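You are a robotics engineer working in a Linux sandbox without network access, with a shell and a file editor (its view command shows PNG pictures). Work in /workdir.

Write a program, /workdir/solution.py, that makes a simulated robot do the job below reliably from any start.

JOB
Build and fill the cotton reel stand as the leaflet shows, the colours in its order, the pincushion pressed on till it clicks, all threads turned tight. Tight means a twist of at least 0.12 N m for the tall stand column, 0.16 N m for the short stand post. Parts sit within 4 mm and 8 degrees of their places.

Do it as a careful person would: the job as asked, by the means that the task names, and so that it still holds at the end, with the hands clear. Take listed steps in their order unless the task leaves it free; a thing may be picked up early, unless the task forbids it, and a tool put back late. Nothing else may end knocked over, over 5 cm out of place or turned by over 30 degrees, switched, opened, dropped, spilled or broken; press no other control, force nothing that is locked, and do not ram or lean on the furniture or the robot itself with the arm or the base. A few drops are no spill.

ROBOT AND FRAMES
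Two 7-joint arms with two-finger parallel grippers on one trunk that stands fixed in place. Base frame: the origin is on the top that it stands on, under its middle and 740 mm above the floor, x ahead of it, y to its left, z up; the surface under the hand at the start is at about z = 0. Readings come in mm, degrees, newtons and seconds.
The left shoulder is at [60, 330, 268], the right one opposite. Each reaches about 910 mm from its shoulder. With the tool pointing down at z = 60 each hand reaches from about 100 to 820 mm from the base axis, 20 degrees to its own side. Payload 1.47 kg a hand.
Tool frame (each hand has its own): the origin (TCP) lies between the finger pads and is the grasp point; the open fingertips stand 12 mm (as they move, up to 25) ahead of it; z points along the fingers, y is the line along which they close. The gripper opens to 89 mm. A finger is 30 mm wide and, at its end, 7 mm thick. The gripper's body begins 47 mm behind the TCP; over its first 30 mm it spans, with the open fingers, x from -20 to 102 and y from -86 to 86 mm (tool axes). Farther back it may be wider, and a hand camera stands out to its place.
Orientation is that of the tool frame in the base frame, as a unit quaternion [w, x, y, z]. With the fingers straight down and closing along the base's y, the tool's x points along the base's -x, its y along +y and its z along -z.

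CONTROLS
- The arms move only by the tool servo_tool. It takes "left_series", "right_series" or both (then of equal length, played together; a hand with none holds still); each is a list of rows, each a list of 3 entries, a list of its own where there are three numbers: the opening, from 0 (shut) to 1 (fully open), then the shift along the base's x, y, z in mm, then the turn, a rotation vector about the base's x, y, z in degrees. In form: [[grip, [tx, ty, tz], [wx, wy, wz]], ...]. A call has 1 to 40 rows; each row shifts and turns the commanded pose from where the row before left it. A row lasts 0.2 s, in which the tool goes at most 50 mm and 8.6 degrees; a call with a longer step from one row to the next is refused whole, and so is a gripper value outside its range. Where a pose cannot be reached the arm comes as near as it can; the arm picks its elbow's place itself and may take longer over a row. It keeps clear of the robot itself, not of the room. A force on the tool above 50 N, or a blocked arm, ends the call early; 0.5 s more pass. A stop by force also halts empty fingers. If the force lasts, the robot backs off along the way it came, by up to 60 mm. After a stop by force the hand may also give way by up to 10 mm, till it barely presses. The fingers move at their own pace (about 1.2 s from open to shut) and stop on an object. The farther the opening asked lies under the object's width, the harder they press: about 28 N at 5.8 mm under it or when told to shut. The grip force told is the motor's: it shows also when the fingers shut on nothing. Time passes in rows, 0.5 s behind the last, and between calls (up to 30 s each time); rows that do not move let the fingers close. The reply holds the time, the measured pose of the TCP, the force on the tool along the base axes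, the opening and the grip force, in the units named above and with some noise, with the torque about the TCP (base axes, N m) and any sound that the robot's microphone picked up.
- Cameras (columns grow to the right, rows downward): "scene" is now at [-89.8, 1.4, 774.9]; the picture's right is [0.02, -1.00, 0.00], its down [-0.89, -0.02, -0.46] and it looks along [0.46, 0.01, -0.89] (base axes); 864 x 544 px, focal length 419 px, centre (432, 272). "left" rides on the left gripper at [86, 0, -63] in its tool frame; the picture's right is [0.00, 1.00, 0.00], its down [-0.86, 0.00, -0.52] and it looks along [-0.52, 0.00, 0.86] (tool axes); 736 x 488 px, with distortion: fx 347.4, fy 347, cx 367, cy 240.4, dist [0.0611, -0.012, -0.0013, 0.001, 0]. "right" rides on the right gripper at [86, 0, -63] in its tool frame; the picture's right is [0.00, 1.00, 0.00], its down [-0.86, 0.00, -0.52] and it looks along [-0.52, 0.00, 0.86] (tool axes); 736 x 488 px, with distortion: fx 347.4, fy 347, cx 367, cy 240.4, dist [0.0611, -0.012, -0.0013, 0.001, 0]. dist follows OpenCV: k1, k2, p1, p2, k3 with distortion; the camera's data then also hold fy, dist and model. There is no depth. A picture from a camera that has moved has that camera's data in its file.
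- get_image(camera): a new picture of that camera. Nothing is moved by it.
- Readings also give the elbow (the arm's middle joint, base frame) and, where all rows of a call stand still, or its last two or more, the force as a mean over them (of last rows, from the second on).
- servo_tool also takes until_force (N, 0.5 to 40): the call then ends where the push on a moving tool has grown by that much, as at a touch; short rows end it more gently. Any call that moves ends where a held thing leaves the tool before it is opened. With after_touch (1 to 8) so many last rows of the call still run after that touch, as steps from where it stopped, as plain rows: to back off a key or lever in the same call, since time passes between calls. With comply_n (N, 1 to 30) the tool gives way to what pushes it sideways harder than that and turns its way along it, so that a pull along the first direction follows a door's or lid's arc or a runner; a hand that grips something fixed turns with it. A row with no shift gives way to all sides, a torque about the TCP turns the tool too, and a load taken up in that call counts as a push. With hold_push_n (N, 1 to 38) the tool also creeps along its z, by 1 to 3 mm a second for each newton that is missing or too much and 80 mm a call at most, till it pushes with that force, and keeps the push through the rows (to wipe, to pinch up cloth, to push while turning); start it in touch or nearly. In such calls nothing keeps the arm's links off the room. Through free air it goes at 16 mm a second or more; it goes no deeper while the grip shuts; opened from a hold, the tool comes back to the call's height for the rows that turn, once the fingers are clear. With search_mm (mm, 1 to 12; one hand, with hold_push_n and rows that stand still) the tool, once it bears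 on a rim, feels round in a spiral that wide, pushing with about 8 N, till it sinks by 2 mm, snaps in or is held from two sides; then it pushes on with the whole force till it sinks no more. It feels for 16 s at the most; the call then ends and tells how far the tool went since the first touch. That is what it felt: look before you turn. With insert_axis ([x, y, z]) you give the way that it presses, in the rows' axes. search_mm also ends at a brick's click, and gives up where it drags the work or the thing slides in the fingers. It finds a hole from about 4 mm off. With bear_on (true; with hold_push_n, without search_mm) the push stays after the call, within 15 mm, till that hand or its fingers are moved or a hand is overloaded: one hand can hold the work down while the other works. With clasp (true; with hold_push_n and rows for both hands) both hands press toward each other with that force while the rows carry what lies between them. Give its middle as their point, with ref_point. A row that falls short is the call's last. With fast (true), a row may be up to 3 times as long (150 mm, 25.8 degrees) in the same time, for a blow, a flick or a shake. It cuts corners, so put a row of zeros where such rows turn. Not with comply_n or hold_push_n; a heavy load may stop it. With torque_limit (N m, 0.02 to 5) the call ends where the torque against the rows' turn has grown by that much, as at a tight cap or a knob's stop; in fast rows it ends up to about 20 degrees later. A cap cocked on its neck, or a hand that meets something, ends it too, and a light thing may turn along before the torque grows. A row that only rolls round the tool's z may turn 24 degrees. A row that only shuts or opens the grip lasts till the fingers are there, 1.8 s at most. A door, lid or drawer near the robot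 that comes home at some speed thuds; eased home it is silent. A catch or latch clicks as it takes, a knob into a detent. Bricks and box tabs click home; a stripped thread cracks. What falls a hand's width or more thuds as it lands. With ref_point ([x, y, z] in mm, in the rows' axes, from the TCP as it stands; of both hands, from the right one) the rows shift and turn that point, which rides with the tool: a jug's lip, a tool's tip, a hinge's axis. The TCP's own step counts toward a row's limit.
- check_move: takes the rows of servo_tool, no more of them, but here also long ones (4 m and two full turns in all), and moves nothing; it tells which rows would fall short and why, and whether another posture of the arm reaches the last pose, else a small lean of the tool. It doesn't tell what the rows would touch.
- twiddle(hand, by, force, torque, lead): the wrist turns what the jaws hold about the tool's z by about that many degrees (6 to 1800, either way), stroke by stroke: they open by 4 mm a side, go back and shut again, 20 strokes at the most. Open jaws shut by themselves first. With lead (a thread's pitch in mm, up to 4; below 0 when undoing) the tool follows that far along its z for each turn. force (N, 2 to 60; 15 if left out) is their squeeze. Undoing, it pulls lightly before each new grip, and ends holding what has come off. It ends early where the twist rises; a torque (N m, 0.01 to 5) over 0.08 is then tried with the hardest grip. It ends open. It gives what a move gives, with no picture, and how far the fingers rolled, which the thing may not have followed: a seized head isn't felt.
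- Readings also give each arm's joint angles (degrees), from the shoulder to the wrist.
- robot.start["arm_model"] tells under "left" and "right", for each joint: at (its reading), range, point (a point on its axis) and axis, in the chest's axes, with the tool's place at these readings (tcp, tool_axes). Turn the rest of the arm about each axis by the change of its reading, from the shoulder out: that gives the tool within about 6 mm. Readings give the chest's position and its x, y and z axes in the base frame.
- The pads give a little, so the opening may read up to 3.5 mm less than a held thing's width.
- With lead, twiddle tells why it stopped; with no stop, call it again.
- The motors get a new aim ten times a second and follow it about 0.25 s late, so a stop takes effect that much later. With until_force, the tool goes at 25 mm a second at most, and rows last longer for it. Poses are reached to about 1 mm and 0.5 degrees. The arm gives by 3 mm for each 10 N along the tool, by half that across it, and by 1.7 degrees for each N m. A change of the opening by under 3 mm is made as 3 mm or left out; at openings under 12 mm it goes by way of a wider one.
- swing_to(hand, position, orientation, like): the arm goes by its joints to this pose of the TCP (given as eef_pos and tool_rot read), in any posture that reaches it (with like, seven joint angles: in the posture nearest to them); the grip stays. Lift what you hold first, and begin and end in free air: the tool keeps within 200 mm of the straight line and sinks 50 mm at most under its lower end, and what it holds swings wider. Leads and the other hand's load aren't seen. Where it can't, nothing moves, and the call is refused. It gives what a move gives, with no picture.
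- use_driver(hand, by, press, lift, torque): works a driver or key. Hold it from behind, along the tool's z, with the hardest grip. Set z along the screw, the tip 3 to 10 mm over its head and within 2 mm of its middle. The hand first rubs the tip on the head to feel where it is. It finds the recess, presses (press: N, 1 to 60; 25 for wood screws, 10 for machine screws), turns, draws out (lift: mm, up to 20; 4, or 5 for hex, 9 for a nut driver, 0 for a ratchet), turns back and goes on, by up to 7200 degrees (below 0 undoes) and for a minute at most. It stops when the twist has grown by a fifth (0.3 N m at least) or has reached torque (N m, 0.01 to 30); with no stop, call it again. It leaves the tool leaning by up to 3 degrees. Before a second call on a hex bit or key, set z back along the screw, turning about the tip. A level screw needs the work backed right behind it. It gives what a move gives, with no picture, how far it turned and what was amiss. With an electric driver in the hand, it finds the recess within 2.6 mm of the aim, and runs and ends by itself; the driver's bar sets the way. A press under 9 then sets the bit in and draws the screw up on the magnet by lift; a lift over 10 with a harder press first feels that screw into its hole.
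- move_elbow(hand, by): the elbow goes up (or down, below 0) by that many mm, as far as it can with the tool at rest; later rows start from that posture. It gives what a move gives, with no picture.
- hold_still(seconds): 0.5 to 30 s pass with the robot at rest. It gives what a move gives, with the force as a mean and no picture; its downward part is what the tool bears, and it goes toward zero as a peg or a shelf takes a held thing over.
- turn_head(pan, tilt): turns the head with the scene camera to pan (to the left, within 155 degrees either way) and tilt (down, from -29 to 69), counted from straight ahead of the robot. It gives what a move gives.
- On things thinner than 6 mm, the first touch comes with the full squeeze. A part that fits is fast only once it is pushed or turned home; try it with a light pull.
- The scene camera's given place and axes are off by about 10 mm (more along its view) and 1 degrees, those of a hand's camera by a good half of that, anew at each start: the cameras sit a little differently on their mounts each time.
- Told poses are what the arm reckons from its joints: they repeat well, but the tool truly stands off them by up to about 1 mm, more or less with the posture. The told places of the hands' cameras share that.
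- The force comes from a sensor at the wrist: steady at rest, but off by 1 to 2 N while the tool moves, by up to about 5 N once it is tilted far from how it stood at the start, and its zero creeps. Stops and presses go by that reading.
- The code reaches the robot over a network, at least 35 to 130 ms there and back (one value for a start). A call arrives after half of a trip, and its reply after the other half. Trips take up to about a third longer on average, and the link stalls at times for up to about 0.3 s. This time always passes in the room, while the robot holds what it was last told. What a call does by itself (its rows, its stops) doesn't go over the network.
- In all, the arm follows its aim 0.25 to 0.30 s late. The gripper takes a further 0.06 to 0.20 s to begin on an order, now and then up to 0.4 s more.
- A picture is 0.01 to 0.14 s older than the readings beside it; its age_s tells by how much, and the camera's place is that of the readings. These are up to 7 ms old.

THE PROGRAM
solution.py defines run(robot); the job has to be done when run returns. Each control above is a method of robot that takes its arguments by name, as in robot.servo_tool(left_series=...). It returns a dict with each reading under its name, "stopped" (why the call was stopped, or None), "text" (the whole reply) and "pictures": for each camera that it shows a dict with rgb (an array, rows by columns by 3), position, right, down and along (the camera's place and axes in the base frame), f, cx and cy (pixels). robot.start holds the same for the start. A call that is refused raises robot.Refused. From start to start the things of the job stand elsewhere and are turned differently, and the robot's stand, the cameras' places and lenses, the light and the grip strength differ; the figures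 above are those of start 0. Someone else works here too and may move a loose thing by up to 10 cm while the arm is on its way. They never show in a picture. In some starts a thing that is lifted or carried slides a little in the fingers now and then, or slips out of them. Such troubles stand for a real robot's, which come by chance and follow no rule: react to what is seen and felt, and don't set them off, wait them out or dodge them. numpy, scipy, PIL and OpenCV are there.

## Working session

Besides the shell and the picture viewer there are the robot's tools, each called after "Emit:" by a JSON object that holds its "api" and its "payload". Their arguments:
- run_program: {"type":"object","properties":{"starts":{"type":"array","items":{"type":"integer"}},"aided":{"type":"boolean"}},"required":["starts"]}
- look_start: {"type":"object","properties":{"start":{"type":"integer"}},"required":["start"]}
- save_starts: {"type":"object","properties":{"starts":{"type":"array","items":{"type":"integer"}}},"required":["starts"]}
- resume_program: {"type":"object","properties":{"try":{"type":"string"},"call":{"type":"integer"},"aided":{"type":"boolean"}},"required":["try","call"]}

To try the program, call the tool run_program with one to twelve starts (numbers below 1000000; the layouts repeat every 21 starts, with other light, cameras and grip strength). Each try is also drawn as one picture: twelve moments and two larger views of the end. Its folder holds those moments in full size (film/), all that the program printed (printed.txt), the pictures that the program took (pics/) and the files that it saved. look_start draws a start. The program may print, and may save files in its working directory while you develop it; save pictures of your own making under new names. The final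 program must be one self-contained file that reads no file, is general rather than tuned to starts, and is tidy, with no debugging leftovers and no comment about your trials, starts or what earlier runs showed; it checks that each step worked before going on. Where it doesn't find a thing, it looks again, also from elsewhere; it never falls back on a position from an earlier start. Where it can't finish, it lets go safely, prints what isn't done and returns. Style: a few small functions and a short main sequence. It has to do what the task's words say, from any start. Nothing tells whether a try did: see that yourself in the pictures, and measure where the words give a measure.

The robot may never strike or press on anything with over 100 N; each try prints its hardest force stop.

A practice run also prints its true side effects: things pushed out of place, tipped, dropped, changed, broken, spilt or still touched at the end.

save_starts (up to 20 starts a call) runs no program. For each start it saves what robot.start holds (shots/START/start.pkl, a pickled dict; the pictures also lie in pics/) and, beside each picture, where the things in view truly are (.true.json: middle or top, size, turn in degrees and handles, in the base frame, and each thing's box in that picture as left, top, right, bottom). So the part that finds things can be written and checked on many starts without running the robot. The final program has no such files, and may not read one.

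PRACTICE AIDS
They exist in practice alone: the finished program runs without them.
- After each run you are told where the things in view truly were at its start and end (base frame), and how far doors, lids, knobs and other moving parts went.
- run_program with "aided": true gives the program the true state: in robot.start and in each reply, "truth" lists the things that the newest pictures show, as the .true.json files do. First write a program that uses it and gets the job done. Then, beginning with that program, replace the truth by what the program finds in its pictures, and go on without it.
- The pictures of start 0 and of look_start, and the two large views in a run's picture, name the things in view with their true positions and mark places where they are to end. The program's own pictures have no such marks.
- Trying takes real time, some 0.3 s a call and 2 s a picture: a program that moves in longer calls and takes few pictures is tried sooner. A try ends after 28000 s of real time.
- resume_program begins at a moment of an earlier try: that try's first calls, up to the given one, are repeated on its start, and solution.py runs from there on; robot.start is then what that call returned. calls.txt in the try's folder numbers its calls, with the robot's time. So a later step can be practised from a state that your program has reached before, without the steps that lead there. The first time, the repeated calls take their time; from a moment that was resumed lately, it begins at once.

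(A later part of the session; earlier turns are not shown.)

Emit:
{"api": "run_program", "payload": {"starts": [21,22,23,24,25,26,27,28,29,30], "aided": true}}

```text
start 21: the program ran to its end; ended at 55 s after 44 calls; force stops 0; side effects: none; picture: runs/017_start21/film.png
truly, at the start (base frame, mm): iron stand foot middle [271.0, -18.0, 16.0], turned -93.0 degrees; brass reel pin middle [352.0, 223.0, 37.0], turned 98.0 degrees; brass reel pin middle [357.0, 189.0, 37.0], turned 98.0 degrees; brass reel pin middle [362.0, 155.0, 37.0], turned 98.0 degrees; brass reel pin middle [367.0, 122.0, 37.0], turned 98.0 degrees; large cotton reel middle [145.0, 212.0, 21.0], turned 39.0 degrees; large cotton reel middle [267.0, 172.0, 21.0], turned -70.0 degrees; large cotton reel middle [103.0, -1.0, 21.0], turned -119.0 degrees; large cotton reel middle [372.0, 347.0, 21.0], turned -65.0 degrees; upper tier plate middle [442.0, 27.0, 21.0], turned -176.0 degrees; small cotton reel middle [349.0, -197.0, 14.0], turned 56.0 degrees; small cotton reel middle [305.0, -219.0, 14.0], turned 96.0 degrees; tall stand column middle [474.0, -240.0, 61.0], turned -83.0 degrees; pincushion middle [405.0, -311.0, 18.0], turned 98.0 degrees; pin block middle [359.0, 172.0, 11.0], turned -82.0 degrees; reel stand leaflet middle [620.0, -92.0, 133.0], turned -86.0 degrees
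truly, at the end (base frame, mm): iron stand foot middle [271.0, -18.0, 16.0], turned -93.0 degrees; large cotton reel middle [145.0, 212.0, 21.0], turned 39.0 degrees; large cotton reel middle [267.0, 172.0, 21.0], turned -70.0 degrees; large cotton reel middle [103.0, -1.0, 21.0], turned -119.0 degrees; large cotton reel middle [372.0, 347.0, 21.0], turned -65.0 degrees; upper tier plate middle [442.0, 27.0, 21.0], turned -176.0 degrees; small cotton reel middle [349.0, -197.0, 14.0], turned 56.0 degrees; small cotton reel middle [151.0, -146.0, 14.0], turned -157.0 degrees; small cotton reel middle [305.0, -219.0, 14.0], turned 96.0 degrees; small cotton reel middle [295.0, -144.0, 14.0], turned 44.0 degrees; tall stand column middle [474.0, -240.0, 61.0], turned -83.0 degrees; short stand post middle [208.0, -171.0, 31.0], turned -61.0 degrees; pincushion middle [405.0, -311.0, 18.0], turned 98.0 degrees; pin block middle [359.0, 172.0, 11.0], turned -82.0 degrees; basket slat middle [293.0, -695.0, 6.0], turned 1.0 degrees; basket slat middle [303.0, -750.0, 6.0], turned -1.0 degrees

start 22: the program ran to its end; ended at 54 s after 44 calls; force stops 0; side effects: none; picture: runs/017_start22/film.png
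truly, at the start (base frame, mm): iron stand foot middle [272.0, -3.0, 16.0], turned -90.0 degrees; brass reel pin middle [383.0, 221.0, 37.0], turned 90.0 degrees; brass reel pin middle [383.0, 187.0, 37.0], turned 90.0 degrees; brass reel pin middle [383.0, 153.0, 37.0], turned 90.0 degrees; brass reel pin middle [383.0, 119.0, 37.0], turned 90.0 degrees; large cotton reel middle [445.0, 103.0, 21.0], turned -4.0 degrees; large cotton reel middle [478.0, 228.0, 21.0], turned -41.0 degrees; large cotton reel middle [446.0, -65.0, 21.0], turned 48.0 degrees; large cotton reel middle [217.0, 196.0, 21.0], turned 29.0 degrees; upper tier plate middle [304.0, -168.0, 21.0], turned 165.0 degrees; small cotton reel middle [102.0, -149.0, 14.0], turned 150.0 degrees; tall stand column middle [407.0, -257.0, 61.0], turned 121.0 degrees; short stand post middle [466.0, -180.0, 31.0], turned -116.0 degrees; pincushion middle [315.0, -372.0, 18.0], turned 169.0 degrees; pin block middle [383.0, 170.0, 11.0], turned -90.0 degrees; reel stand leaflet middle [637.0, -27.0, 133.0], turned -92.0 degrees
truly, at the end (base frame, mm): iron stand foot middle [272.0, -3.0, 16.0], turned -90.0 degrees; brass reel pin middle [383.0, 221.0, 37.0], turned 90.0 degrees; brass reel pin middle [383.0, 187.0, 37.0], turned 90.0 degrees; brass reel pin middle [383.0, 153.0, 37.0], turned 90.0 degrees; brass reel pin middle [383.0, 119.0, 37.0], turned 90.0 degrees; large cotton reel middle [445.0, 103.0, 21.0], turned -4.0 degrees; large cotton reel middle [478.0, 228.0, 21.0], turned -41.0 degrees; large cotton reel middle [446.0, -65.0, 21.0], turned 48.0 degrees; large cotton reel middle [217.0, 196.0, 21.0], turned 29.0 degrees; upper tier plate middle [304.0, -168.0, 21.0], turned 165.0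 degrees; small cotton reel middle [102.0, -149.0, 14.0], turned 150.0 degrees; small cotton reel middle [197.0, -166.0, 14.0], turned 20.0 degrees; small cotton reel middle [134.0, -20.0, 14.0], turned 53.0 degrees; small cotton reel middle [214.0, -306.0, 14.0], turned 167.0 degrees; tall stand column middle [407.0, -257.0, 61.0], turned 121.0 degrees; short stand post middle [466.0, -180.0, 31.0], turned -116.0 degrees

start 23: the program ran to its end; ended at 50 s after 44 calls; force stops 0; side effects: none; picture: runs/017_start23/film.png
truly, at the start (base frame, mm): iron stand foot middle [232.0, 290.0, 16.0], turned 179.0 degrees; brass reel pin middle [273.0, 592.0, 37.0], turned 89.0 degrees; brass reel pin middle [272.0, 558.0, 37.0], turned 89.0 degrees; brass reel pin middle [272.0, 524.0, 37.0], turned 89.0 degrees; brass reel pin middle [271.0, 490.0, 37.0], turned 89.0 degrees; large cotton reel middle [308.0, 102.0, 21.0], turned 45.0 degrees; large cotton reel middle [88.0, 548.0, 21.0], turned 154.0 degrees; large cotton reel middle [175.0, 559.0, 21.0], turned -144.0 degrees; large cotton reel middle [498.0, 311.0, 21.0], turned 162.0 degrees; upper tier plate middle [186.0, 472.0, 21.0], turned 177.0 degrees; small cotton reel middle [455.0, 187.0, 14.0], turned -167.0 degrees; small cotton reel middle [342.0, 160.0, 14.0], turned 80.0 degrees; small cotton reel middle [393.0, 137.0, 14.0], turned 141.0 degrees; tall stand column middle [77.0, 103.0, 61.0], turned -82.0 degrees; short stand post middle [427.0, -73.0, 31.0], turned 39.0 degrees; pincushion middle [353.0, 5.0, 18.0], turned 111.0 degrees
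truly, at the end (base frame, mm): iron stand foot middle [232.0, 290.0, 16.0], turned 179.0 degrees; brass reel pin middle [273.0, 592.0, 37.0], turned 89.0 degrees; large cotton reel middle [308.0, 102.0, 21.0], turned 45.0 degrees; large cotton reel middle [88.0, 548.0, 21.0], turned 154.0 degrees; large cotton reel middle [175.0, 559.0, 21.0], turned -144.0 degrees; large cotton reel middle [498.0, 311.0, 21.0], turned 162.0 degrees; upper tier plate middle [186.0, 472.0, 21.0], turned 177.0 degrees; small cotton reel middle [169.0, 122.0, 14.0], turned -116.0 degrees; small cotton reel middle [455.0, 187.0, 14.0], turned -167.0 degrees; small cotton reel middle [342.0, 160.0, 14.0], turned 80.0 degrees; small cotton reel middle [393.0, 137.0, 14.0], turned 141.0 degrees; tall stand column middle [77.0, 103.0, 61.0], turned -82.0 degrees; short stand post middle [427.0, -73.0, 31.0], turned 39.0 degrees; pincushion middle [353.0, 5.0, 18.0], turned 111.0 degrees; basket slat middle [288.0, -775.0, 6.0], turned -4.0 degrees; basket slat middle [298.0, -830.0, 6.0], turned 2.0 degrees

start 24: the program ran to its end; ended at 55 s after 44 calls; force stops 0; side effects: none; picture: runs/017_start24/film.png
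truly, at the start (base frame, mm): iron stand foot middle [278.0, -120.0, 16.0], turned -90.0 degrees; brass reel pin middle [357.0, 130.0, 37.0], turned 79.0 degrees; brass reel pin middle [350.0, 97.0, 37.0], turned 79.0 degrees; brass reel pin middle [344.0, 64.0, 37.0], turned 79.0 degrees; brass reel pin middle [338.0, 30.0, 37.0], turned 79.0 degrees; large cotton reel middle [265.0, 12.0, 21.0], turned 71.0 degrees; large cotton reel middle [441.0, 38.0, 21.0], turned -145.0 degrees; large cotton reel middle [353.0, 232.0, 21.0], turned -45.0 degrees; upper tier plate middle [458.0, -135.0, 21.0], turned -91.0 degrees; small cotton reel middle [125.0, -139.0, 14.0], turned -16.0 degrees; small cotton reel middle [321.0, -297.0, 14.0], turned 1.0 degrees; small cotton reel middle [467.0, -265.0, 14.0], turned 122.0 degrees; small cotton reel middle [368.0, -243.0, 14.0], turned -41.0 degrees; tall stand column middle [275.0, -374.0, 61.0], turned 107.0 degrees; short stand post middle [58.0, -156.0, 31.0], turned 27.0 degrees; pincushion middle [382.0, -328.0, 18.0], turned -174.0 degrees
truly, at the end (base frame, mm): iron stand foot middle [278.0, -120.0, 16.0], turned -90.0 degrees; large cotton reel middle [265.0, 12.0, 21.0], turned 71.0 degrees; large cotton reel middle [441.0, 38.0, 21.0], turned -145.0 degrees; large cotton reel middle [262.0, 137.0, 21.0], turned 147.0 degrees; upper tier plate middle [458.0, -135.0, 21.0], turned -91.0 degrees; small cotton reel middle [125.0, -139.0, 14.0], turned -16.0 degrees; small cotton reel middle [321.0, -297.0, 14.0], turned 1.0 degrees; small cotton reel middle [467.0, -265.0, 14.0], turned 122.0 degrees; small cotton reel middle [368.0, -243.0, 14.0], turned -41.0 degrees; tall stand column middle [275.0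, -374.0, 61.0], turned 107.0 degrees; short stand post middle [58.0, -156.0, 31.0], turned 27.0 degrees; pincushion middle [382.0, -328.0, 18.0], turned -174.0 degrees; pin block middle [347.0, 80.0, 11.0], turned -101.0 degrees; basket slat middle [293.0, -795.0, 6.0], turned 1.0 degrees; basket slat middle [303.0, -850.0, 6.0], turned -1.0 degrees; basket slat middle [298.0, -905.0, 6.0], turned 3.0 degrees

start 25: the program ran to its end; ended at 55 s after 44 calls; force stops 0; side effects: none; picture: runs/017_start25/film.png
truly, at the start (base frame, mm): iron stand foot middle [277.0, -10.0, 16.0], turned -93.0 degrees; brass reel pin middle [363.0, 251.0, 37.0], turned 84.0 degrees; brass reel pin middle [360.0, 217.0, 37.0], turned 84.0 degrees; brass reel pin middle [356.0, 184.0, 37.0], turned 84.0 degrees; brass reel pin middle [352.0, 150.0, 37.0], turned 84.0 degrees; large cotton reel middle [132.0, 207.0, 21.0], turned -59.0 degrees; large cotton reel middle [132.0, 39.0, 21.0], turned 124.0 degrees; large cotton reel middle [444.0, 116.0, 21.0], turned -77.0 degrees; upper tier plate middle [436.0, -2.0, 21.0], turned -178.0 degrees; small cotton reel middle [354.0, -226.0, 14.0], turned -170.0 degrees; small cotton reel middle [149.0, -113.0, 14.0], turned 132.0 degrees; small cotton reel middle [78.0, -185.0, 14.0], turned -119.0 degrees; small cotton reel middle [407.0, -226.0, 14.0], turned -75.0 degrees; tall stand column middle [375.0, -163.0, 61.0], turned -134.0 degrees; short stand post middle [419.0, -100.0, 31.0], turned -77.0 degrees; pincushion middle [336.0, -293.0, 18.0], turned -57.0 degrees
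truly, at the end (base frame, mm): iron stand foot middle [277.0, -10.0, 16.0], turned -93.0 degrees; large cotton reel middle [143.0, 124.0, 21.0], turned 154.0 degrees; large cotton reel middle [132.0, 207.0, 21.0], turned -59.0 degrees; large cotton reel middle [132.0, 39.0, 21.0], turned 124.0 degrees; large cotton reel middle [444.0, 116.0, 21.0], turned -77.0 degrees; upper tier plate middle [436.0, -2.0, 21.0], turned -178.0 degrees; small cotton reel middle [354.0, -226.0, 14.0], turned -170.0 degrees; small cotton reel middle [149.0, -113.0, 14.0], turned 132.0 degrees; small cotton reel middle [78.0, -185.0, 14.0], turned -119.0 degrees; small cotton reel middle [407.0, -226.0, 14.0], turned -75.0 degrees; tall stand column middle [375.0, -163.0, 61.0], turned -134.0 degrees; short stand post middle [419.0, -100.0, 31.0], turned -77.0 degrees; pincushion middle [336.0, -293.0, 18.0], turned -57.0 degrees; basket slat middle [293.0, -695.0, 6.0], turned 1.0 degrees; basket slat middle [303.0, -750.0, 6.0], turned -1.0 degrees; basket slat middle [298.0, -805.0, 6.0], turned 3.0 degrees

start 26: the program ran to its end; ended at 57 s after 44 calls; force stops 0; side effects: none; picture: runs/017_start26/film.png
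truly, at the start (base frame, mm): iron stand foot middle [303.0, -129.0, 16.0], turned -99.0 degrees; brass reel pin middle [383.0, 109.0, 37.0], turned 67.0 degrees; brass reel pin middle [370.0, 78.0, 37.0], turned 67.0 degrees; large cotton reel middle [272.0, 155.0, 21.0], turned 37.0 degrees; large cotton reel middle [262.0, 11.0, 21.0], turned 177.0 degrees; large cotton reel middle [133.0, 89.0, 21.0], turned 90.0 degrees; upper tier plate middle [441.0, -318.0, 21.0], turned 175.0 degrees; small cotton reel middle [54.0, -201.0, 14.0], turned 158.0 degrees; small cotton reel middle [266.0, -296.0, 14.0], turned 51.0 degrees; small cotton reel middle [444.0, -399.0, 14.0], turned 133.0 degrees; tall stand column middle [293.0, -424.0, 61.0], turned 95.0 degrees; short stand post middle [136.0, -163.0, 31.0], turned -112.0 degrees; pincushion middle [271.0, -357.0, 18.0], turned -39.0 degrees; reel stand leaflet middle [643.0, -122.0, 133.0], turned -90.0 degrees; pin block middle [363.0, 62.0, 11.0], turned -113.0 degrees; basket slat middle [293.0, -795.0, 6.0], turned 1.0 degrees
truly, at the end (base frame, mm): iron stand foot middle [303.0, -129.0, 16.0], turned -99.0 degrees; large cotton reel middle [272.0, 155.0, 21.0], turned 37.0 degrees; large cotton reel middle [262.0, 11.0, 21.0], turned 177.0 degrees; large cotton reel middle [133.0, 89.0, 21.0], turned 90.0 degrees; upper tier plate middle [441.0, -318.0, 21.0], turned 175.0 degrees; small cotton reel middle [75.0, -102.0, 14.0], turned -68.0 degrees; small cotton reel middle [54.0, -201.0, 14.0], turned 158.0 degrees; small cotton reel middle [266.0, -296.0, 14.0], turned 51.0 degrees; small cotton reel middle [444.0, -399.0, 14.0], turned 133.0 degrees; tall stand column middle [293.0, -424.0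, 61.0], turned 95.0 degrees; short stand post middle [136.0, -163.0, 31.0], turned -112.0 degrees; pincushion middle [271.0, -357.0, 18.0], turned -39.0 degrees; pin block middle [363.0, 62.0, 11.0], turned -113.0 degrees; basket slat middle [293.0, -795.0, 6.0], turned 1.0 degrees; basket slat middle [303.0, -850.0, 6.0], turned -1.0 degrees; basket slat middle [298.0, -905.0, 6.0], turned 3.0 degrees

start 27: the program ran to its end; ended at 53 s after 44 calls; force stops 0; side effects: none; picture: runs/017_start27/film.png
truly, at the start (base frame, mm): iron stand foot middle [261.0, -18.0, 16.0], turned -90.0 degrees; brass reel pin middle [305.0, 254.0, 37.0], turned 76.0 degrees; brass reel pin middle [297.0, 221.0, 37.0], turned 76.0 degrees; brass reel pin middle [289.0, 188.0, 37.0], turned 76.0 degrees; brass reel pin middle [280.0, 155.0, 37.0], turned 76.0 degrees; large cotton reel middle [427.0, 55.0, 21.0], turned -13.0 degrees; large cotton reel middle [469.0, 200.0, 21.0], turned -31.0 degrees; large cotton reel middle [157.0, 216.0, 21.0], turned -2.0 degrees; upper tier plate middle [430.0, -33.0, 21.0], turned 80.0 degrees; small cotton reel middle [476.0, -231.0, 14.0], turned -170.0 degrees; small cotton reel middle [355.0, -169.0, 14.0], turned 150.0 degrees; short stand post middle [320.0, -238.0, 31.0], turned -76.0 degrees; pincushion middle [432.0, -172.0, 18.0], turned -156.0 degrees; reel stand leaflet middle [630.0, -105.0, 133.0], turned -95.0 degrees; pin block middle [293.0, 205.0, 11.0], turned -104.0 degrees
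truly, at the end (base frame, mm): iron stand foot middle [261.0, -18.0, 16.0], turned -90.0 degrees; brass reel pin middle [305.0, 254.0, 37.0], turned 76.0 degrees; brass reel pin middle [297.0, 221.0, 37.0], turned 76.0 degrees; brass reel pin middle [289.0, 188.0, 37.0], turned 76.0 degrees; large cotton reel middle [132.0, -87.0, 21.0], turned -44.0 degrees; large cotton reel middle [427.0, 55.0, 21.0], turned -13.0 degrees; large cotton reel middle [469.0, 200.0, 21.0], turned -31.0 degrees; large cotton reel middle [157.0, 216.0, 21.0], turned -2.0 degrees; upper tier plate middle [430.0, -33.0, 21.0], turned 80.0 degrees; small cotton reel middle [171.0, -148.0, 14.0], turned -128.0 degrees; small cotton reel middle [476.0, -231.0, 14.0], turned -170.0 degrees; small cotton reel middle [132.0, 57.0, 14.0], turned -25.0 degrees; small cotton reel middle [355.0, -169.0, 14.0], turned 150.0 degrees; tall stand column middle [97.0, -164.0, 61.0], turned 48.0 degrees; short stand post middle [320.0, -238.0, 31.0], turned -76.0 degrees; pincushion middle [432.0, -172.0, 18.0], turned -156.0 degrees

start 28: the program ran to its end; ended at 54 s after 44 calls; force stops 0; side effects: none; picture: runs/017_start28/film.png
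truly, at the start (base frame, mm): iron stand foot middle [241.0, 34.0, 16.0], turned -91.0 degrees; brass reel pin middle [326.0, 287.0, 37.0], turned 81.0 degrees; brass reel pin middle [321.0, 253.0, 37.0], turned 81.0 degrees; brass reel pin middle [316.0, 220.0, 37.0], turned 81.0 degrees; brass reel pin middle [311.0, 186.0, 37.0], turned 81.0 degrees; large cotton reel middle [127.0, 192.0, 21.0], turned -175.0 degrees; large cotton reel middle [403.0, 254.0, 21.0], turned 91.0 degrees; large cotton reel middle [52.0, 230.0, 21.0], turned -70.0 degrees; large cotton reel middle [211.0, 267.0, 21.0], turned 174.0 degrees; upper tier plate middle [410.0, -3.0, 21.0], turned -80.0 degrees; small cotton reel middle [361.0, -231.0, 14.0], turned 95.0 degrees; small cotton reel middle [443.0, -151.0, 14.0], turned 156.0 degrees; small cotton reel middle [363.0, -345.0, 14.0], turned 111.0 degrees; small cotton reel middle [378.0, -113.0, 14.0], turned -44.0 degrees; tall stand column middle [120.0, -143.0, 61.0], turned -112.0 degrees; short stand post middle [93.0, 7.0, 31.0], turned 84.0 degrees
truly, at the end (base frame, mm): iron stand foot middle [241.0, 34.0, 16.0], turned -91.0 degrees; brass reel pin middle [326.0, 287.0, 37.0], turned 81.0 degrees; brass reel pin middle [321.0, 253.0, 37.0], turned 81.0 degrees; brass reel pin middle [316.0, 220.0, 37.0], turned 81.0 degrees; brass reel pin middle [311.0, 186.0, 37.0], turned 81.0 degrees; large cotton reel middle [127.0, 192.0, 21.0], turned -175.0 degrees; large cotton reel middle [403.0, 254.0, 21.0], turned 91.0 degrees; large cotton reel middle [52.0, 230.0, 21.0], turned -70.0 degrees; large cotton reel middle [211.0, 267.0, 21.0], turned 174.0 degrees; upper tier plate middle [410.0, -3.0, 21.0],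 turned -80.0 degrees; small cotton reel middle [361.0, -231.0, 14.0], turned 95.0 degrees; small cotton reel middle [443.0, -151.0, 14.0], turned 156.0 degrees; small cotton reel middle [363.0, -345.0, 14.0], turned 111.0 degrees; small cotton reel middle [378.0, -113.0, 14.0], turned -44.0 degrees; tall stand column middle [120.0, -143.0, 61.0], turned -112.0 degrees; short stand post middle [93.0, 7.0, 31.0], turned 84.0 degrees

start 29: the program ran to its end; ended at 54 s after 44 calls; force stops 0; side effects: none; picture: runs/017_start29/film.png
truly, at the start (base frame, mm): iron stand foot middle [306.0, -26.0, 16.0], turned -107.0 degrees; brass reel pin middle [407.0, 257.0, 37.0], turned 99.0 degrees; brass reel pin middle [412.0, 224.0, 37.0], turned 99.0 degrees; brass reel pin middle [418.0, 190.0, 37.0], turned 99.0 degrees; brass reel pin middle [423.0, 157.0, 37.0], turned 99.0 degrees; large cotton reel middle [253.0, 206.0, 21.0], turned 34.0 degrees; large cotton reel middle [311.0, 276.0, 21.0], turned -125.0 degrees; large cotton reel middle [191.0, 155.0, 21.0], turned -28.0 degrees; large cotton reel middle [67.0, 181.0, 21.0], turned 14.0 degrees; upper tier plate middle [437.0, -217.0, 21.0], turned 61.0 degrees; small cotton reel middle [314.0, 143.0, 14.0], turned 50.0 degrees; small cotton reel middle [182.0, -187.0, 14.0], turned -83.0 degrees; small cotton reel middle [116.0, -100.0, 14.0], turned 58.0 degrees; tall stand column middle [461.0, 41.0, 61.0], turned 6.0 degrees; short stand post middle [510.0, -62.0, 31.0], turned -70.0 degrees; pincushion middle [274.0, -269.0, 18.0], turned 126.0 degrees
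truly, at the end (base frame, mm): iron stand foot middle [306.0, -26.0, 16.0], turned -107.0 degrees; brass reel pin middle [407.0, 257.0, 37.0], turned 99.0 degrees; brass reel pin middle [412.0, 224.0, 37.0], turned 99.0 degrees; large cotton reel middle [253.0, 206.0, 21.0], turned 34.0 degrees; large cotton reel middle [311.0, 276.0, 21.0], turned -125.0 degrees; large cotton reel middle [191.0, 155.0, 21.0], turned -28.0 degrees; large cotton reel middle [67.0, 181.0, 21.0], turned 14.0 degrees; upper tier plate middle [437.0, -217.0, 21.0], turned 61.0 degrees; small cotton reel middle [314.0, 143.0, 14.0], turned 50.0 degrees; small cotton reel middle [277.0, -206.0, 14.0], turned 9.0 degrees; small cotton reel middle [182.0, -187.0, 14.0], turned -83.0 degrees; small cotton reel middle [116.0, -100.0, 14.0], turned 58.0 degrees; tall stand column middle [461.0, 41.0, 61.0], turned 6.0 degrees; short stand post middle [510.0, -62.0, 31.0], turned -70.0 degrees; pincushion middle [274.0, -269.0, 18.0], turned 126.0 degrees; basket slat middle [293.0, -695.0, 6.0], turned 1.0 degrees

start 30: the program ran to its end; ended at 55 s after 44 calls; force stops 0; side effects: none; picture: runs/017_start30/film.png
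truly, at the start (base frame, mm): iron stand foot middle [153.0, -15.0, 16.0], turned 95.0 degrees; brass reel pin middle [381.0, 198.0, 37.0], turned 95.0 degrees; brass reel pin middle [384.0, 165.0, 37.0], turned 95.0 degrees; brass reel pin middle [386.0, 131.0, 37.0], turned 95.0 degrees; brass reel pin middle [389.0, 97.0, 37.0], turned 95.0 degrees; large cotton reel middle [270.0, 147.0, 21.0], turned 173.0 degrees; large cotton reel middle [401.0, -65.0, 21.0], turned 10.0 degrees; large cotton reel middle [344.0, -73.0, 21.0], turned 91.0 degrees; upper tier plate middle [403.0, -174.0, 21.0], turned 170.0 degrees; small cotton reel middle [256.0, -160.0, 14.0], turned -6.0 degrees; small cotton reel middle [328.0, 97.0, 14.0], turned -79.0 degrees; small cotton reel middle [315.0, -198.0, 14.0], turned 157.0 degrees; small cotton reel middle [500.0, -39.0, 14.0], turned -115.0 degrees; tall stand column middle [482.0, 192.0, 61.0], turned 49.0 degrees; short stand post middle [361.0, 32.0, 31.0], turned 123.0 degrees; pincushion middle [206.0, -253.0, 18.0], turned 168.0 degrees
truly, at the end (base frame, mm): iron stand foot middle [153.0, -15.0, 16.0], turned 95.0 degrees; brass reel pin middle [381.0, 198.0, 37.0], turned 95.0 degrees; brass reel pin middle [384.0, 165.0, 37.0], turned 95.0 degrees; brass reel pin middle [386.0, 131.0, 37.0], turned 95.0 degrees; brass reel pin middle [389.0, 97.0, 37.0], turned 95.0 degrees; large cotton reel middle [113.0, -213.0, 21.0], turned 176.0 degrees; large cotton reel middle [270.0, 147.0, 21.0], turned 173.0 degrees; large cotton reel middle [401.0, -65.0, 21.0], turned 10.0 degrees; large cotton reel middle [344.0, -73.0, 21.0], turned 91.0 degrees; upper tier plate middle [403.0, -174.0, 21.0], turned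 170.0 degrees; small cotton reel middle [256.0, -160.0, 14.0], turned -6.0 degrees; small cotton reel middle [328.0, 97.0, 14.0], turned -79.0 degrees; small cotton reel middle [315.0, -198.0, 14.0], turned 157.0 degrees; small cotton reel middle [500.0, -39.0, 14.0], turned -115.0 degrees; tall stand column middle [482.0, 192.0, 61.0], turned 49.0 degrees; short stand post middle [361.0, 32.0, 31.0], turned 123.0 degrees
```

```bash
cd /workdir; grep -h wall runs/017*/log.txt | paste - -
```

```text
wall start 07:27:14	wall 50.64300990104675 cpu 1.132549908
wall start 07:27:11	wall 48.2542085647583 cpu 1.058044115
wall start 07:27:34	wall 46.374730587005615 cpu 1.213031713
wall start 07:27:35	wall 48.41360259056091 cpu 1.081266382
wall start 07:28:01	wall 43.42895174026489 cpu 1.059402486
wall start 07:27:12	wall 51.12449026107788 cpu 1.008511036
wall start 07:27:56	wall 43.31306052207947 cpu 1.234656084
wall start 07:27:34	wall 48.807520151138306 cpu 1.153950717
wall start 07:27:39	wall 46.669811964035034 cpu 1.130301341
wall start 07:27:11	wall 50.690353870391846 cpu 1.279954047
```

Emit:
{"api": "run_program", "payload": {"starts": [31,32,33,34,35,36,37,38,39,40], "aided": true}}

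```text
start 31: the program ran to its end; ended at 52 s after 44 calls; force stops 0; side effects: none; picture: runs/018_start31/film.png
truly, at the start (base frame, mm): iron stand foot middle [316.0, 53.0, 16.0], turned -73.0 degrees; brass reel pin middle [369.0, 302.0, 37.0], turned 75.0 degrees; brass reel pin middle [360.0, 269.0, 37.0], turned 75.0 degrees; brass reel pin middle [351.0, 237.0, 37.0], turned 75.0 degrees; brass reel pin middle [343.0, 204.0, 37.0], turned 75.0 degrees; large cotton reel middle [287.0, 362.0, 21.0], turned -68.0 degrees; large cotton reel middle [176.0, 280.0, 21.0], turned 137.0 degrees; large cotton reel middle [475.0, 123.0, 21.0], turned -132.0 degrees; upper tier plate middle [465.0, 270.0, 21.0], turned 85.0 degrees; small cotton reel middle [388.0, -258.0, 14.0], turned -160.0 degrees; tall stand column middle [233.0, 212.0, 61.0], turned 125.0 degrees; short stand post middle [493.0, -24.0, 31.0], turned 72.0 degrees; pin block middle [356.0, 253.0, 11.0], turned -105.0 degrees; reel stand leaflet middle [640.0, 87.0, 133.0], turned -87.0 degrees
truly, at the end (base frame, mm): iron stand foot middle [316.0, 53.0, 16.0], turned -73.0 degrees; brass reel pin middle [369.0, 302.0, 37.0], turned 75.0 degrees; brass reel pin middle [360.0, 269.0, 37.0], turned 75.0 degrees; brass reel pin middle [351.0, 237.0, 37.0], turned 75.0 degrees; brass reel pin middle [343.0, 204.0, 37.0], turned 75.0 degrees; large cotton reel middle [287.0, 362.0, 21.0], turned -68.0 degrees; large cotton reel middle [176.0, 280.0, 21.0], turned 137.0 degrees; large cotton reel middle [89.0, 212.0, 21.0], turned 140.0 degrees; large cotton reel middle [475.0, 123.0, 21.0], turned -132.0 degrees; upper tier plate middle [465.0, 270.0, 21.0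], turned 85.0 degrees; small cotton reel middle [134.0, -36.0, 14.0], turned -174.0 degrees; small cotton reel middle [154.0, 23.0, 14.0], turned -7.0 degrees; small cotton reel middle [388.0, -258.0, 14.0], turned -160.0 degrees; small cotton reel middle [235.0, -92.0, 14.0], turned -113.0 degrees; tall stand column middle [233.0, 212.0, 61.0], turned 125.0 degrees; short stand post middle [493.0, -24.0, 31.0], turned 72.0 degrees

start 32: the program ran to its end; ended at 54 s after 44 calls; force stops 0; side effects: none; picture: runs/018_start32/film.png
truly, at the start (base frame, mm): iron stand foot middle [292.0, -7.0, 16.0], turned -90.0 degrees; brass reel pin middle [385.0, 212.0, 37.0], turned 61.0 degrees; brass reel pin middle [368.0, 182.0, 37.0], turned 61.0 degrees; brass reel pin middle [352.0, 152.0, 37.0], turned 61.0 degrees; brass reel pin middle [335.0, 123.0, 37.0], turned 61.0 degrees; large cotton reel middle [482.0, 116.0, 21.0], turned -157.0 degrees; large cotton reel middle [202.0, 268.0, 21.0], turned 92.0 degrees; large cotton reel middle [51.0, 103.0, 21.0], turned 145.0 degrees; large cotton reel middle [510.0, 252.0, 21.0], turned 25.0 degrees; upper tier plate middle [457.0, -33.0, 21.0], turned -79.0 degrees; small cotton reel middle [414.0, -171.0, 14.0], turned -85.0 degrees; short stand post middle [355.0, -163.0, 31.0], turned 139.0 degrees; pincushion middle [375.0, -243.0, 18.0], turned -99.0 degrees; pin block middle [360.0, 167.0, 11.0], turned -119.0 degrees; reel stand leaflet middle [640.0, -31.0, 133.0], turned -89.0 degrees
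truly, at the end (base frame, mm): iron stand foot middle [292.0, -7.0, 16.0], turned -90.0 degrees; large cotton reel middle [482.0, 116.0, 21.0], turned -157.0 degrees; large cotton reel middle [202.0, 268.0, 21.0], turned 92.0 degrees; large cotton reel middle [51.0, 103.0, 21.0], turned 145.0 degrees; large cotton reel middle [510.0, 252.0, 21.0], turned 25.0 degrees; upper tier plate middle [457.0, -33.0, 21.0], turned -79.0 degrees; small cotton reel middle [70.0, -83.0, 14.0], turned 82.0 degrees; small cotton reel middle [414.0, -171.0, 14.0], turned -85.0 degrees; small cotton reel middle [188.0, -244.0, 14.0], turned -174.0 degrees; small cotton reel middle [161.0, -83.0, 14.0], turned 73.0 degrees; tall stand column middle [261.0, -275.0, 61.0], turned 23.0 degrees; short stand post middle [355.0, -163.0, 31.0], turned 139.0 degrees; pincushion middle [375.0, -243.0, 18.0], turned -99.0 degrees; pin block middle [360.0, 167.0, 11.0], turned -119.0 degrees; basket slat middle [293.0, -695.0, 6.0], turned 1.0 degrees; basket slat middle [303.0, -750.0, 6.0], turned -1.0 degrees

start 33: the program ran to its end; ended at 58 s after 44 calls; force stops 0; side effects: none; picture: runs/018_start33/film.png
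truly, at the start (base frame, mm): iron stand foot middle [253.0, -92.0, 16.0], turned 174.0 degrees; brass reel pin middle [406.0, 244.0, 37.0], turned 98.0 degrees; brass reel pin middle [410.0, 210.0, 37.0], turned 98.0 degrees; brass reel pin middle [415.0, 176.0, 37.0], turned 98.0 degrees; brass reel pin middle [420.0, 142.0, 37.0], turned 98.0 degrees; large cotton reel middle [83.0, -113.0, 21.0], turned -168.0 degrees; large cotton reel middle [493.0, 251.0, 21.0], turned 31.0 degrees; large cotton reel middle [252.0, 154.0, 21.0], turned 94.0 degrees; large cotton reel middle [158.0, 63.0, 21.0], turned 120.0 degrees; upper tier plate middle [436.0, -48.0, 21.0], turned -4.0 degrees; small cotton reel middle [265.0, -372.0, 14.0], turned -19.0 degrees; small cotton reel middle [399.0, -207.0, 14.0], turned 97.0 degrees; small cotton reel middle [321.0, 147.0, 14.0], turned 173.0 degrees; small cotton reel middle [364.0, -293.0, 14.0], turned -19.0 degrees; tall stand column middle [438.0, -143.0, 61.0], turned -54.0 degrees; short stand post middle [299.0, -239.0, 31.0], turned 12.0 degrees
truly, at the end (base frame, mm): iron stand foot middle [253.0, -92.0, 16.0], turned 174.0 degrees; brass reel pin middle [406.0, 244.0, 37.0], turned 98.0 degrees; brass reel pin middle [410.0, 210.0, 37.0], turned 98.0 degrees; brass reel pin middle [415.0, 176.0, 37.0], turned 98.0 degrees; brass reel pin middle [420.0, 142.0, 37.0], turned 98.0 degrees; large cotton reel middle [83.0, -113.0, 21.0], turned -168.0 degrees; large cotton reel middle [493.0, 251.0, 21.0], turned 31.0 degrees; large cotton reel middle [252.0, 154.0, 21.0], turned 94.0 degrees; large cotton reel middle [158.0, 63.0, 21.0], turned 120.0 degrees; upper tier plate middle [436.0, -48.0, 21.0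], turned -4.0 degrees; small cotton reel middle [265.0, -372.0, 14.0], turned -19.0 degrees; small cotton reel middle [399.0, -207.0, 14.0], turned 97.0 degrees; small cotton reel middle [321.0, 147.0, 14.0], turned 173.0 degrees; small cotton reel middle [364.0, -293.0, 14.0], turned -19.0 degrees; tall stand column middle [438.0, -143.0, 61.0], turned -54.0 degrees; short stand post middle [299.0, -239.0, 31.0], turned 12.0 degrees

start 34: the program ran to its end; ended at 54 s after 44 calls; force stops 0; side effects: none; picture: runs/018_start34/film.png
truly, at the start (base frame, mm): iron stand foot middle [280.0, -31.0, 16.0], turned -94.0 degrees; brass reel pin middle [346.0, 276.0, 37.0], turned 93.0 degrees; brass reel pin middle [348.0, 242.0, 37.0], turned 93.0 degrees; brass reel pin middle [350.0, 208.0, 37.0], turned 93.0 degrees; brass reel pin middle [352.0, 174.0, 37.0], turned 93.0 degrees; large cotton reel middle [271.0, 317.0, 21.0], turned 53.0 degrees; large cotton reel middle [128.0, 188.0, 21.0], turned -94.0 degrees; large cotton reel middle [109.0, -31.0, 21.0], turned -64.0 degrees; upper tier plate middle [447.0, -5.0, 21.0], turned 66.0 degrees; small cotton reel middle [413.0, -369.0, 14.0], turned -72.0 degrees; small cotton reel middle [378.0, -251.0, 14.0], turned 165.0 degrees; tall stand column middle [203.0, -181.0, 61.0], turned 73.0 degrees; short stand post middle [289.0, -299.0, 31.0], turned -36.0 degrees; pincushion middle [287.0, -225.0, 18.0], turned -103.0 degrees; pin block middle [349.0, 225.0, 11.0], turned -87.0 degrees; reel stand leaflet middle [642.0, -20.0, 133.0], turned -90.0 degrees
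truly, at the end (base frame, mm): iron stand foot middle [280.0, -31.0, 16.0], turned -94.0 degrees; large cotton reel middle [271.0, 317.0, 21.0], turned 53.0 degrees; large cotton reel middle [128.0, 188.0, 21.0], turned -94.0 degrees; large cotton reel middle [109.0, -31.0, 21.0], turned -64.0 degrees; large cotton reel middle [228.0, 154.0, 21.0], turned -71.0 degrees; upper tier plate middle [447.0, -5.0, 21.0], turned 66.0 degrees; small cotton reel middle [84.0, 57.0, 14.0], turned -18.0 degrees; small cotton reel middle [168.0, 137.0, 14.0], turned 31.0 degrees; small cotton reel middle [413.0, -369.0, 14.0], turned -72.0 degrees; small cotton reel middle [378.0, -251.0, 14.0], turned 165.0 degrees; tall stand column middle [203.0, -181.0, 61.0], turned 73.0 degrees; short stand post middle [289.0, -299.0, 31.0], turned -36.0 degrees; pincushion middle [287.0, -225.0, 18.0], turned -103.0 degrees; basket slat middle [293.0, -695.0, 6.0], turned 1.0 degrees; basket slat middle [303.0, -750.0, 6.0], turned -1.0 degrees; basket slat middle [298.0, -805.0, 6.0], turned 3.0 degrees

start 35: the program ran to its end; ended at 52 s after 44 calls; force stops 0; side effects: none; picture: runs/018_start35/film.png
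truly, at the start (base frame, mm): iron stand foot middle [270.0, -30.0, 16.0], turned -93.0 degrees; brass reel pin middle [366.0, 259.0, 37.0], turned 76.0 degrees; brass reel pin middle [357.0, 226.0, 37.0], turned 76.0 degrees; brass reel pin middle [349.0, 193.0, 37.0], turned 76.0 degrees; brass reel pin middle [341.0, 160.0, 37.0], turned 76.0 degrees; large cotton reel middle [488.0, 141.0, 21.0], turned 103.0 degrees; large cotton reel middle [265.0, 129.0, 21.0], turned -110.0 degrees; large cotton reel middle [89.0, 223.0, 21.0], turned -75.0 degrees; large cotton reel middle [167.0, 233.0, 21.0], turned 80.0 degrees; upper tier plate middle [445.0, -21.0, 21.0], turned 168.0 degrees; small cotton reel middle [421.0, 93.0, 14.0], turned 170.0 degrees; small cotton reel middle [126.0, -20.0, 14.0], turned 30.0 degrees; small cotton reel middle [106.0, -216.0, 14.0], turned 57.0 degrees; tall stand column middle [133.0, 64.0, 61.0], turned 111.0 degrees; short stand post middle [450.0, -295.0, 31.0], turned 81.0 degrees; pincushion middle [340.0, -298.0, 18.0], turned 139.0 degrees
truly, at the end (base frame, mm): iron stand foot middle [270.0, -30.0, 16.0], turned -93.0 degrees; large cotton reel middle [488.0, 141.0, 21.0], turned 103.0 degrees; large cotton reel middle [265.0, 129.0, 21.0], turned -110.0 degrees; large cotton reel middle [89.0, 223.0, 21.0], turned -75.0 degrees; large cotton reel middle [167.0, 233.0, 21.0], turned 80.0 degrees; upper tier plate middle [445.0, -21.0, 21.0], turned 168.0 degrees; small cotton reel middle [421.0, 93.0, 14.0], turned 170.0 degrees; small cotton reel middle [237.0, -176.0, 14.0], turned -36.0 degrees; small cotton reel middle [126.0, -20.0, 14.0], turned 30.0 degrees; small cotton reel middle [106.0, -216.0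, 14.0], turned 57.0 degrees; tall stand column middle [133.0, 64.0, 61.0], turned 111.0 degrees; short stand post middle [450.0, -295.0, 31.0], turned 81.0 degrees; pincushion middle [340.0, -298.0, 18.0], turned 139.0 degrees; basket slat middle [293.0, -695.0, 6.0], turned 1.0 degrees; basket slat middle [303.0, -750.0, 6.0], turned -1.0 degrees; basket slat middle [298.0, -805.0, 6.0], turned 3.0 degrees

start 36: the program ran to its end; ended at 53 s after 44 calls; force stops 0; side effects: none; picture: runs/018_start36/film.png
truly, at the start (base frame, mm): iron stand foot middle [287.0, 39.0, 16.0], turned 176.0 degrees; brass reel pin middle [482.0, 274.0, 37.0], turned 96.0 degrees; brass reel pin middle [486.0, 240.0, 37.0], turned 96.0 degrees; brass reel pin middle [489.0, 206.0, 37.0], turned 96.0 degrees; brass reel pin middle [493.0, 172.0, 37.0], turned 96.0 degrees; large cotton reel middle [7.0, 228.0, 21.0], turned -101.0 degrees; large cotton reel middle [285.0, 220.0, 21.0], turned 104.0 degrees; large cotton reel middle [444.0, 399.0, 21.0], turned -57.0 degrees; large cotton reel middle [196.0, 299.0, 21.0], turned 118.0 degrees; upper tier plate middle [465.0, 12.0, 21.0], turned 96.0 degrees; small cotton reel middle [99.0, -37.0, 14.0], turned -155.0 degrees; small cotton reel middle [254.0, -109.0, 14.0], turned -9.0 degrees; small cotton reel middle [229.0, 233.0, 14.0], turned -43.0 degrees; tall stand column middle [481.0, -98.0, 61.0], turned -73.0 degrees; short stand post middle [337.0, -204.0, 31.0], turned -34.0 degrees; pincushion middle [134.0, -102.0, 18.0], turned -113.0 degrees
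truly, at the end (base frame, mm): iron stand foot middle [287.0, 39.0, 16.0], turned 176.0 degrees; brass reel pin middle [482.0, 274.0, 37.0], turned 96.0 degrees; brass reel pin middle [486.0, 240.0, 37.0], turned 96.0 degrees; brass reel pin middle [493.0, 172.0, 37.0], turned 96.0 degrees; large cotton reel middle [7.0, 228.0, 21.0], turned -101.0 degrees; large cotton reel middle [285.0, 220.0, 21.0], turned 104.0 degrees; large cotton reel middle [444.0, 399.0, 21.0], turned -57.0 degrees; large cotton reel middle [196.0, 299.0, 21.0], turned 118.0 degrees; upper tier plate middle [465.0, 12.0, 21.0], turned 96.0 degrees; small cotton reel middle [99.0, -37.0, 14.0], turned -155.0 degrees; small cotton reel middle [254.0, -109.0, 14.0], turned -9.0 degrees; small cotton reel middle [146.0, 42.0, 14.0], turned -123.0 degrees; small cotton reel middle [229.0, 233.0, 14.0], turned -43.0 degrees; tall stand column middle [481.0, -98.0, 61.0], turned -73.0 degrees; short stand post middle [337.0, -204.0, 31.0], turned -34.0 degrees; pincushion middle [134.0, -102.0, 18.0], turned -113.0 degrees

start 37: the program ran to its end; ended at 54 s after 44 calls; force stops 0; side effects: none; picture: runs/018_start37/film.png
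truly, at the start (base frame, mm): iron stand foot middle [228.0, 130.0, 16.0], turned -90.0 degrees; brass reel pin middle [296.0, 363.0, 37.0], turned 83.0 degrees; brass reel pin middle [292.0, 329.0, 37.0], turned 83.0 degrees; brass reel pin middle [289.0, 295.0, 37.0], turned 83.0 degrees; brass reel pin middle [285.0, 261.0, 37.0], turned 83.0 degrees; large cotton reel middle [213.0, 286.0, 21.0], turned -87.0 degrees; large cotton reel middle [283.0, 481.0, 21.0], turned 17.0 degrees; large cotton reel middle [106.0, 425.0, 21.0], turned 168.0 degrees; upper tier plate middle [395.0, 167.0, 21.0], turned 180.0 degrees; small cotton reel middle [410.0, -187.0, 14.0], turned -75.0 degrees; small cotton reel middle [64.0, 49.0, 14.0], turned 178.0 degrees; small cotton reel middle [284.0, -21.0, 14.0], turned 27.0 degrees; tall stand column middle [352.0, -19.0, 61.0], turned 103.0 degrees; pincushion middle [343.0, -99.0, 18.0], turned -25.0 degrees; reel stand leaflet middle [594.0, 152.0, 133.0], turned -88.0 degrees; pin block middle [291.0, 312.0, 11.0], turned -97.0 degrees
truly, at the end (base frame, mm): iron stand foot middle [228.0, 130.0, 16.0], turned -90.0 degrees; brass reel pin middle [296.0, 363.0, 37.0], turned 83.0 degrees; brass reel pin middle [292.0, 329.0, 37.0], turned 83.0 degrees; brass reel pin middle [289.0, 295.0, 37.0], turned 83.0 degrees; brass reel pin middle [285.0, 261.0, 37.0], turned 83.0 degrees; large cotton reel middle [199.0, -19.0, 21.0], turned -155.0 degrees; large cotton reel middle [213.0, 286.0, 21.0], turned -87.0 degrees; large cotton reel middle [283.0, 481.0, 21.0], turned 17.0 degrees; large cotton reel middle [106.0, 425.0, 21.0], turned 168.0 degrees; upper tier plate middle [395.0, 167.0, 21.0], turned 180.0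 degrees; small cotton reel middle [410.0, -187.0, 14.0], turned -75.0 degrees; small cotton reel middle [64.0, 49.0, 14.0], turned 178.0 degrees; small cotton reel middle [284.0, -21.0, 14.0], turned 27.0 degrees; small cotton reel middle [103.0, 239.0, 14.0], turned -165.0 degrees; tall stand column middle [352.0, -19.0, 61.0], turned 103.0 degrees; short stand post middle [218.0, -229.0, 31.0], turned -140.0 degrees

start 38: the program ran to its end; ended at 55 s after 44 calls; force stops 0; side effects: none; picture: runs/018_start38/film.png
truly, at the start (base frame, mm): iron stand foot middle [221.0, -32.0, 16.0], turned 167.0 degrees; brass reel pin middle [377.0, 219.0, 37.0], turned 77.0 degrees; brass reel pin middle [369.0, 186.0, 37.0], turned 77.0 degrees; brass reel pin middle [361.0, 152.0, 37.0], turned 77.0 degrees; brass reel pin middle [353.0, 119.0, 37.0], turned 77.0 degrees; large cotton reel middle [288.0, 186.0, 21.0], turned -91.0 degrees; large cotton reel middle [480.0, 121.0, 21.0], turned 17.0 degrees; large cotton reel middle [277.0, 335.0, 21.0], turned -176.0 degrees; upper tier plate middle [413.0, -34.0, 21.0], turned -58.0 degrees; small cotton reel middle [241.0, 120.0, 14.0], turned -44.0 degrees; small cotton reel middle [407.0, -145.0, 14.0], turned -104.0 degrees; small cotton reel middle [397.0, -294.0, 14.0], turned 34.0 degrees; small cotton reel middle [433.0, 62.0, 14.0], turned -86.0 degrees; tall stand column middle [315.0, -196.0, 61.0], turned -68.0 degrees; pincushion middle [168.0, -286.0, 18.0], turned 60.0 degrees; pin block middle [365.0, 169.0, 11.0], turned -103.0 degrees
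truly, at the end (base frame, mm): iron stand foot middle [221.0, -32.0, 16.0], turned 167.0 degrees; large cotton reel middle [288.0, 186.0, 21.0], turned -91.0 degrees; large cotton reel middle [480.0, 121.0, 21.0], turned 17.0 degrees; large cotton reel middle [277.0, 335.0, 21.0], turned -176.0 degrees; large cotton reel middle [109.0, 169.0, 21.0], turned 118.0 degrees; upper tier plate middle [413.0, -34.0, 21.0], turned -58.0 degrees; small cotton reel middle [241.0, 120.0, 14.0], turned -44.0 degrees; small cotton reel middle [407.0, -145.0, 14.0], turned -104.0 degrees; small cotton reel middle [397.0, -294.0, 14.0], turned 34.0 degrees; tall stand column middle [315.0, -196.0, 61.0], turned -68.0 degrees; short stand post middle [256.0, -225.0, 31.0], turned -112.0 degrees; pincushion middle [168.0, -286.0, 18.0], turned 60.0 degrees; basket slat middle [293.0, -695.0, 6.0], turned 1.0 degrees; basket slat middle [303.0, -750.0, 6.0], turned -1.0 degrees; basket slat middle [298.0, -805.0, 6.0], turned 3.0 degrees; pin block middle [365.0, 169.0, 11.0], turned -103.0 degrees

start 39: the program ran to its end; ended at 55 s after 44 calls; force stops 0; side effects: none; picture: runs/018_start39/film.png
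truly, at the start (base frame, mm): iron stand foot middle [210.0, 93.0, 16.0], turned -114.0 degrees; brass reel pin middle [360.0, 266.0, 37.0], turned 90.0 degrees; brass reel pin middle [360.0, 232.0, 37.0], turned 90.0 degrees; brass reel pin middle [360.0, 198.0, 37.0], turned 90.0 degrees; brass reel pin middle [361.0, 164.0, 37.0], turned 90.0 degrees; large cotton reel middle [278.0, -115.0, 21.0], turned -96.0 degrees; large cotton reel middle [473.0, 94.0, 21.0], turned -59.0 degrees; large cotton reel middle [419.0, 100.0, 21.0], turned 177.0 degrees; large cotton reel middle [201.0, 285.0, 21.0], turned -67.0 degrees; upper tier plate middle [464.0, -217.0, 21.0], turned 109.0 degrees; small cotton reel middle [455.0, -106.0, 14.0], turned 155.0 degrees; small cotton reel middle [369.0, -194.0, 14.0], turned -149.0 degrees; tall stand column middle [492.0, 28.0, 61.0], turned 96.0 degrees; short stand post middle [351.0, -58.0, 31.0], turned -67.0 degrees; pincushion middle [313.0, -378.0, 18.0], turned 123.0 degrees; pin block middle [360.0, 215.0, 11.0], turned -90.0 degrees
truly, at the end (base frame, mm): iron stand foot middle [210.0, 93.0, 16.0], turned -114.0 degrees; brass reel pin middle [360.0, 266.0, 37.0], turned 90.0 degrees; brass reel pin middle [360.0, 232.0, 37.0], turned 90.0 degrees; brass reel pin middle [360.0, 198.0, 37.0], turned 90.0 degrees; brass reel pin middle [361.0, 164.0, 37.0], turned 90.0 degrees; large cotton reel middle [278.0, -115.0, 21.0], turned -96.0 degrees; large cotton reel middle [473.0, 94.0, 21.0], turned -59.0 degrees; large cotton reel middle [419.0, 100.0, 21.0], turned 177.0 degrees; large cotton reel middle [201.0, 285.0, 21.0], turned -67.0 degrees; upper tier plate middle [464.0, -217.0, 21.0], turned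 109.0 degrees; small cotton reel middle [184.0, -157.0, 14.0], turned 20.0 degrees; small cotton reel middle [455.0, -106.0, 14.0], turned 155.0 degrees; small cotton reel middle [207.0, -285.0, 14.0], turned -111.0 degrees; small cotton reel middle [369.0, -194.0, 14.0], turned -149.0 degrees; tall stand column middle [492.0, 28.0, 61.0], turned 96.0 degrees; short stand post middle [351.0, -58.0, 31.0], turned -67.0 degrees

start 40: the program ran to its end; ended at 53 s after 44 calls; force stops 0; side effects: none; picture: runs/018_start40/film.png
truly, at the start (base frame, mm): iron stand foot middle [180.0, -12.0, 16.0], turned 12.0 degrees; brass reel pin middle [448.0, 234.0, 37.0], turned 54.0 degrees; brass reel pin middle [429.0, 206.0, 37.0], turned 54.0 degrees; brass reel pin middle [409.0, 178.0, 37.0], turned 54.0 degrees; brass reel pin middle [389.0, 151.0, 37.0], turned 54.0 degrees; large cotton reel middle [129.0, 128.0, 21.0], turned -162.0 degrees; large cotton reel middle [146.0, 215.0, 21.0], turned 116.0 degrees; large cotton reel middle [242.0, 204.0, 21.0], turned -172.0 degrees; large cotton reel middle [294.0, 156.0, 21.0], turned -100.0 degrees; upper tier plate middle [378.0, -49.0, 21.0], turned 34.0 degrees; small cotton reel middle [179.0, -158.0, 14.0], turned 79.0 degrees; small cotton reel middle [330.0, -253.0, 14.0], turned -95.0 degrees; small cotton reel middle [469.0, 44.0, 14.0], turned -93.0 degrees; small cotton reel middle [489.0, -159.0, 14.0], turned -26.0 degrees; tall stand column middle [253.0, -176.0, 61.0], turned -33.0 degrees; short stand post middle [205.0, -249.0, 31.0], turned 46.0 degrees
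truly, at the end (base frame, mm): iron stand foot middle [180.0, -12.0, 16.0], turned 12.0 degrees; brass reel pin middle [448.0, 234.0, 37.0], turned 54.0 degrees; brass reel pin middle [429.0, 206.0, 37.0], turned 54.0 degrees; brass reel pin middle [409.0, 178.0, 37.0], turned 54.0 degrees; brass reel pin middle [389.0, 151.0, 37.0], turned 54.0 degrees; large cotton reel middle [129.0, 128.0, 21.0], turned -162.0 degrees; large cotton reel middle [146.0, 215.0, 21.0], turned 116.0 degrees; large cotton reel middle [242.0, 204.0, 21.0], turned -172.0 degrees; large cotton reel middle [294.0, 156.0, 21.0], turned -100.0 degrees; upper tier plate middle [378.0, -49.0, 21.0], turned 34.0 degrees; small cotton reel middle [179.0, -158.0, 14.0], turned 79.0 degrees; small cotton reel middle [330.0, -253.0, 14.0], turned -95.0 degrees; small cotton reel middle [489.0, -159.0, 14.0], turned -26.0 degrees; tall stand column middle [253.0, -176.0, 61.0], turned -33.0 degrees; short stand post middle [205.0, -249.0, 31.0], turned 46.0 degrees; pincushion middle [474.0, -290.0, 18.0], turned -97.0 degrees
```

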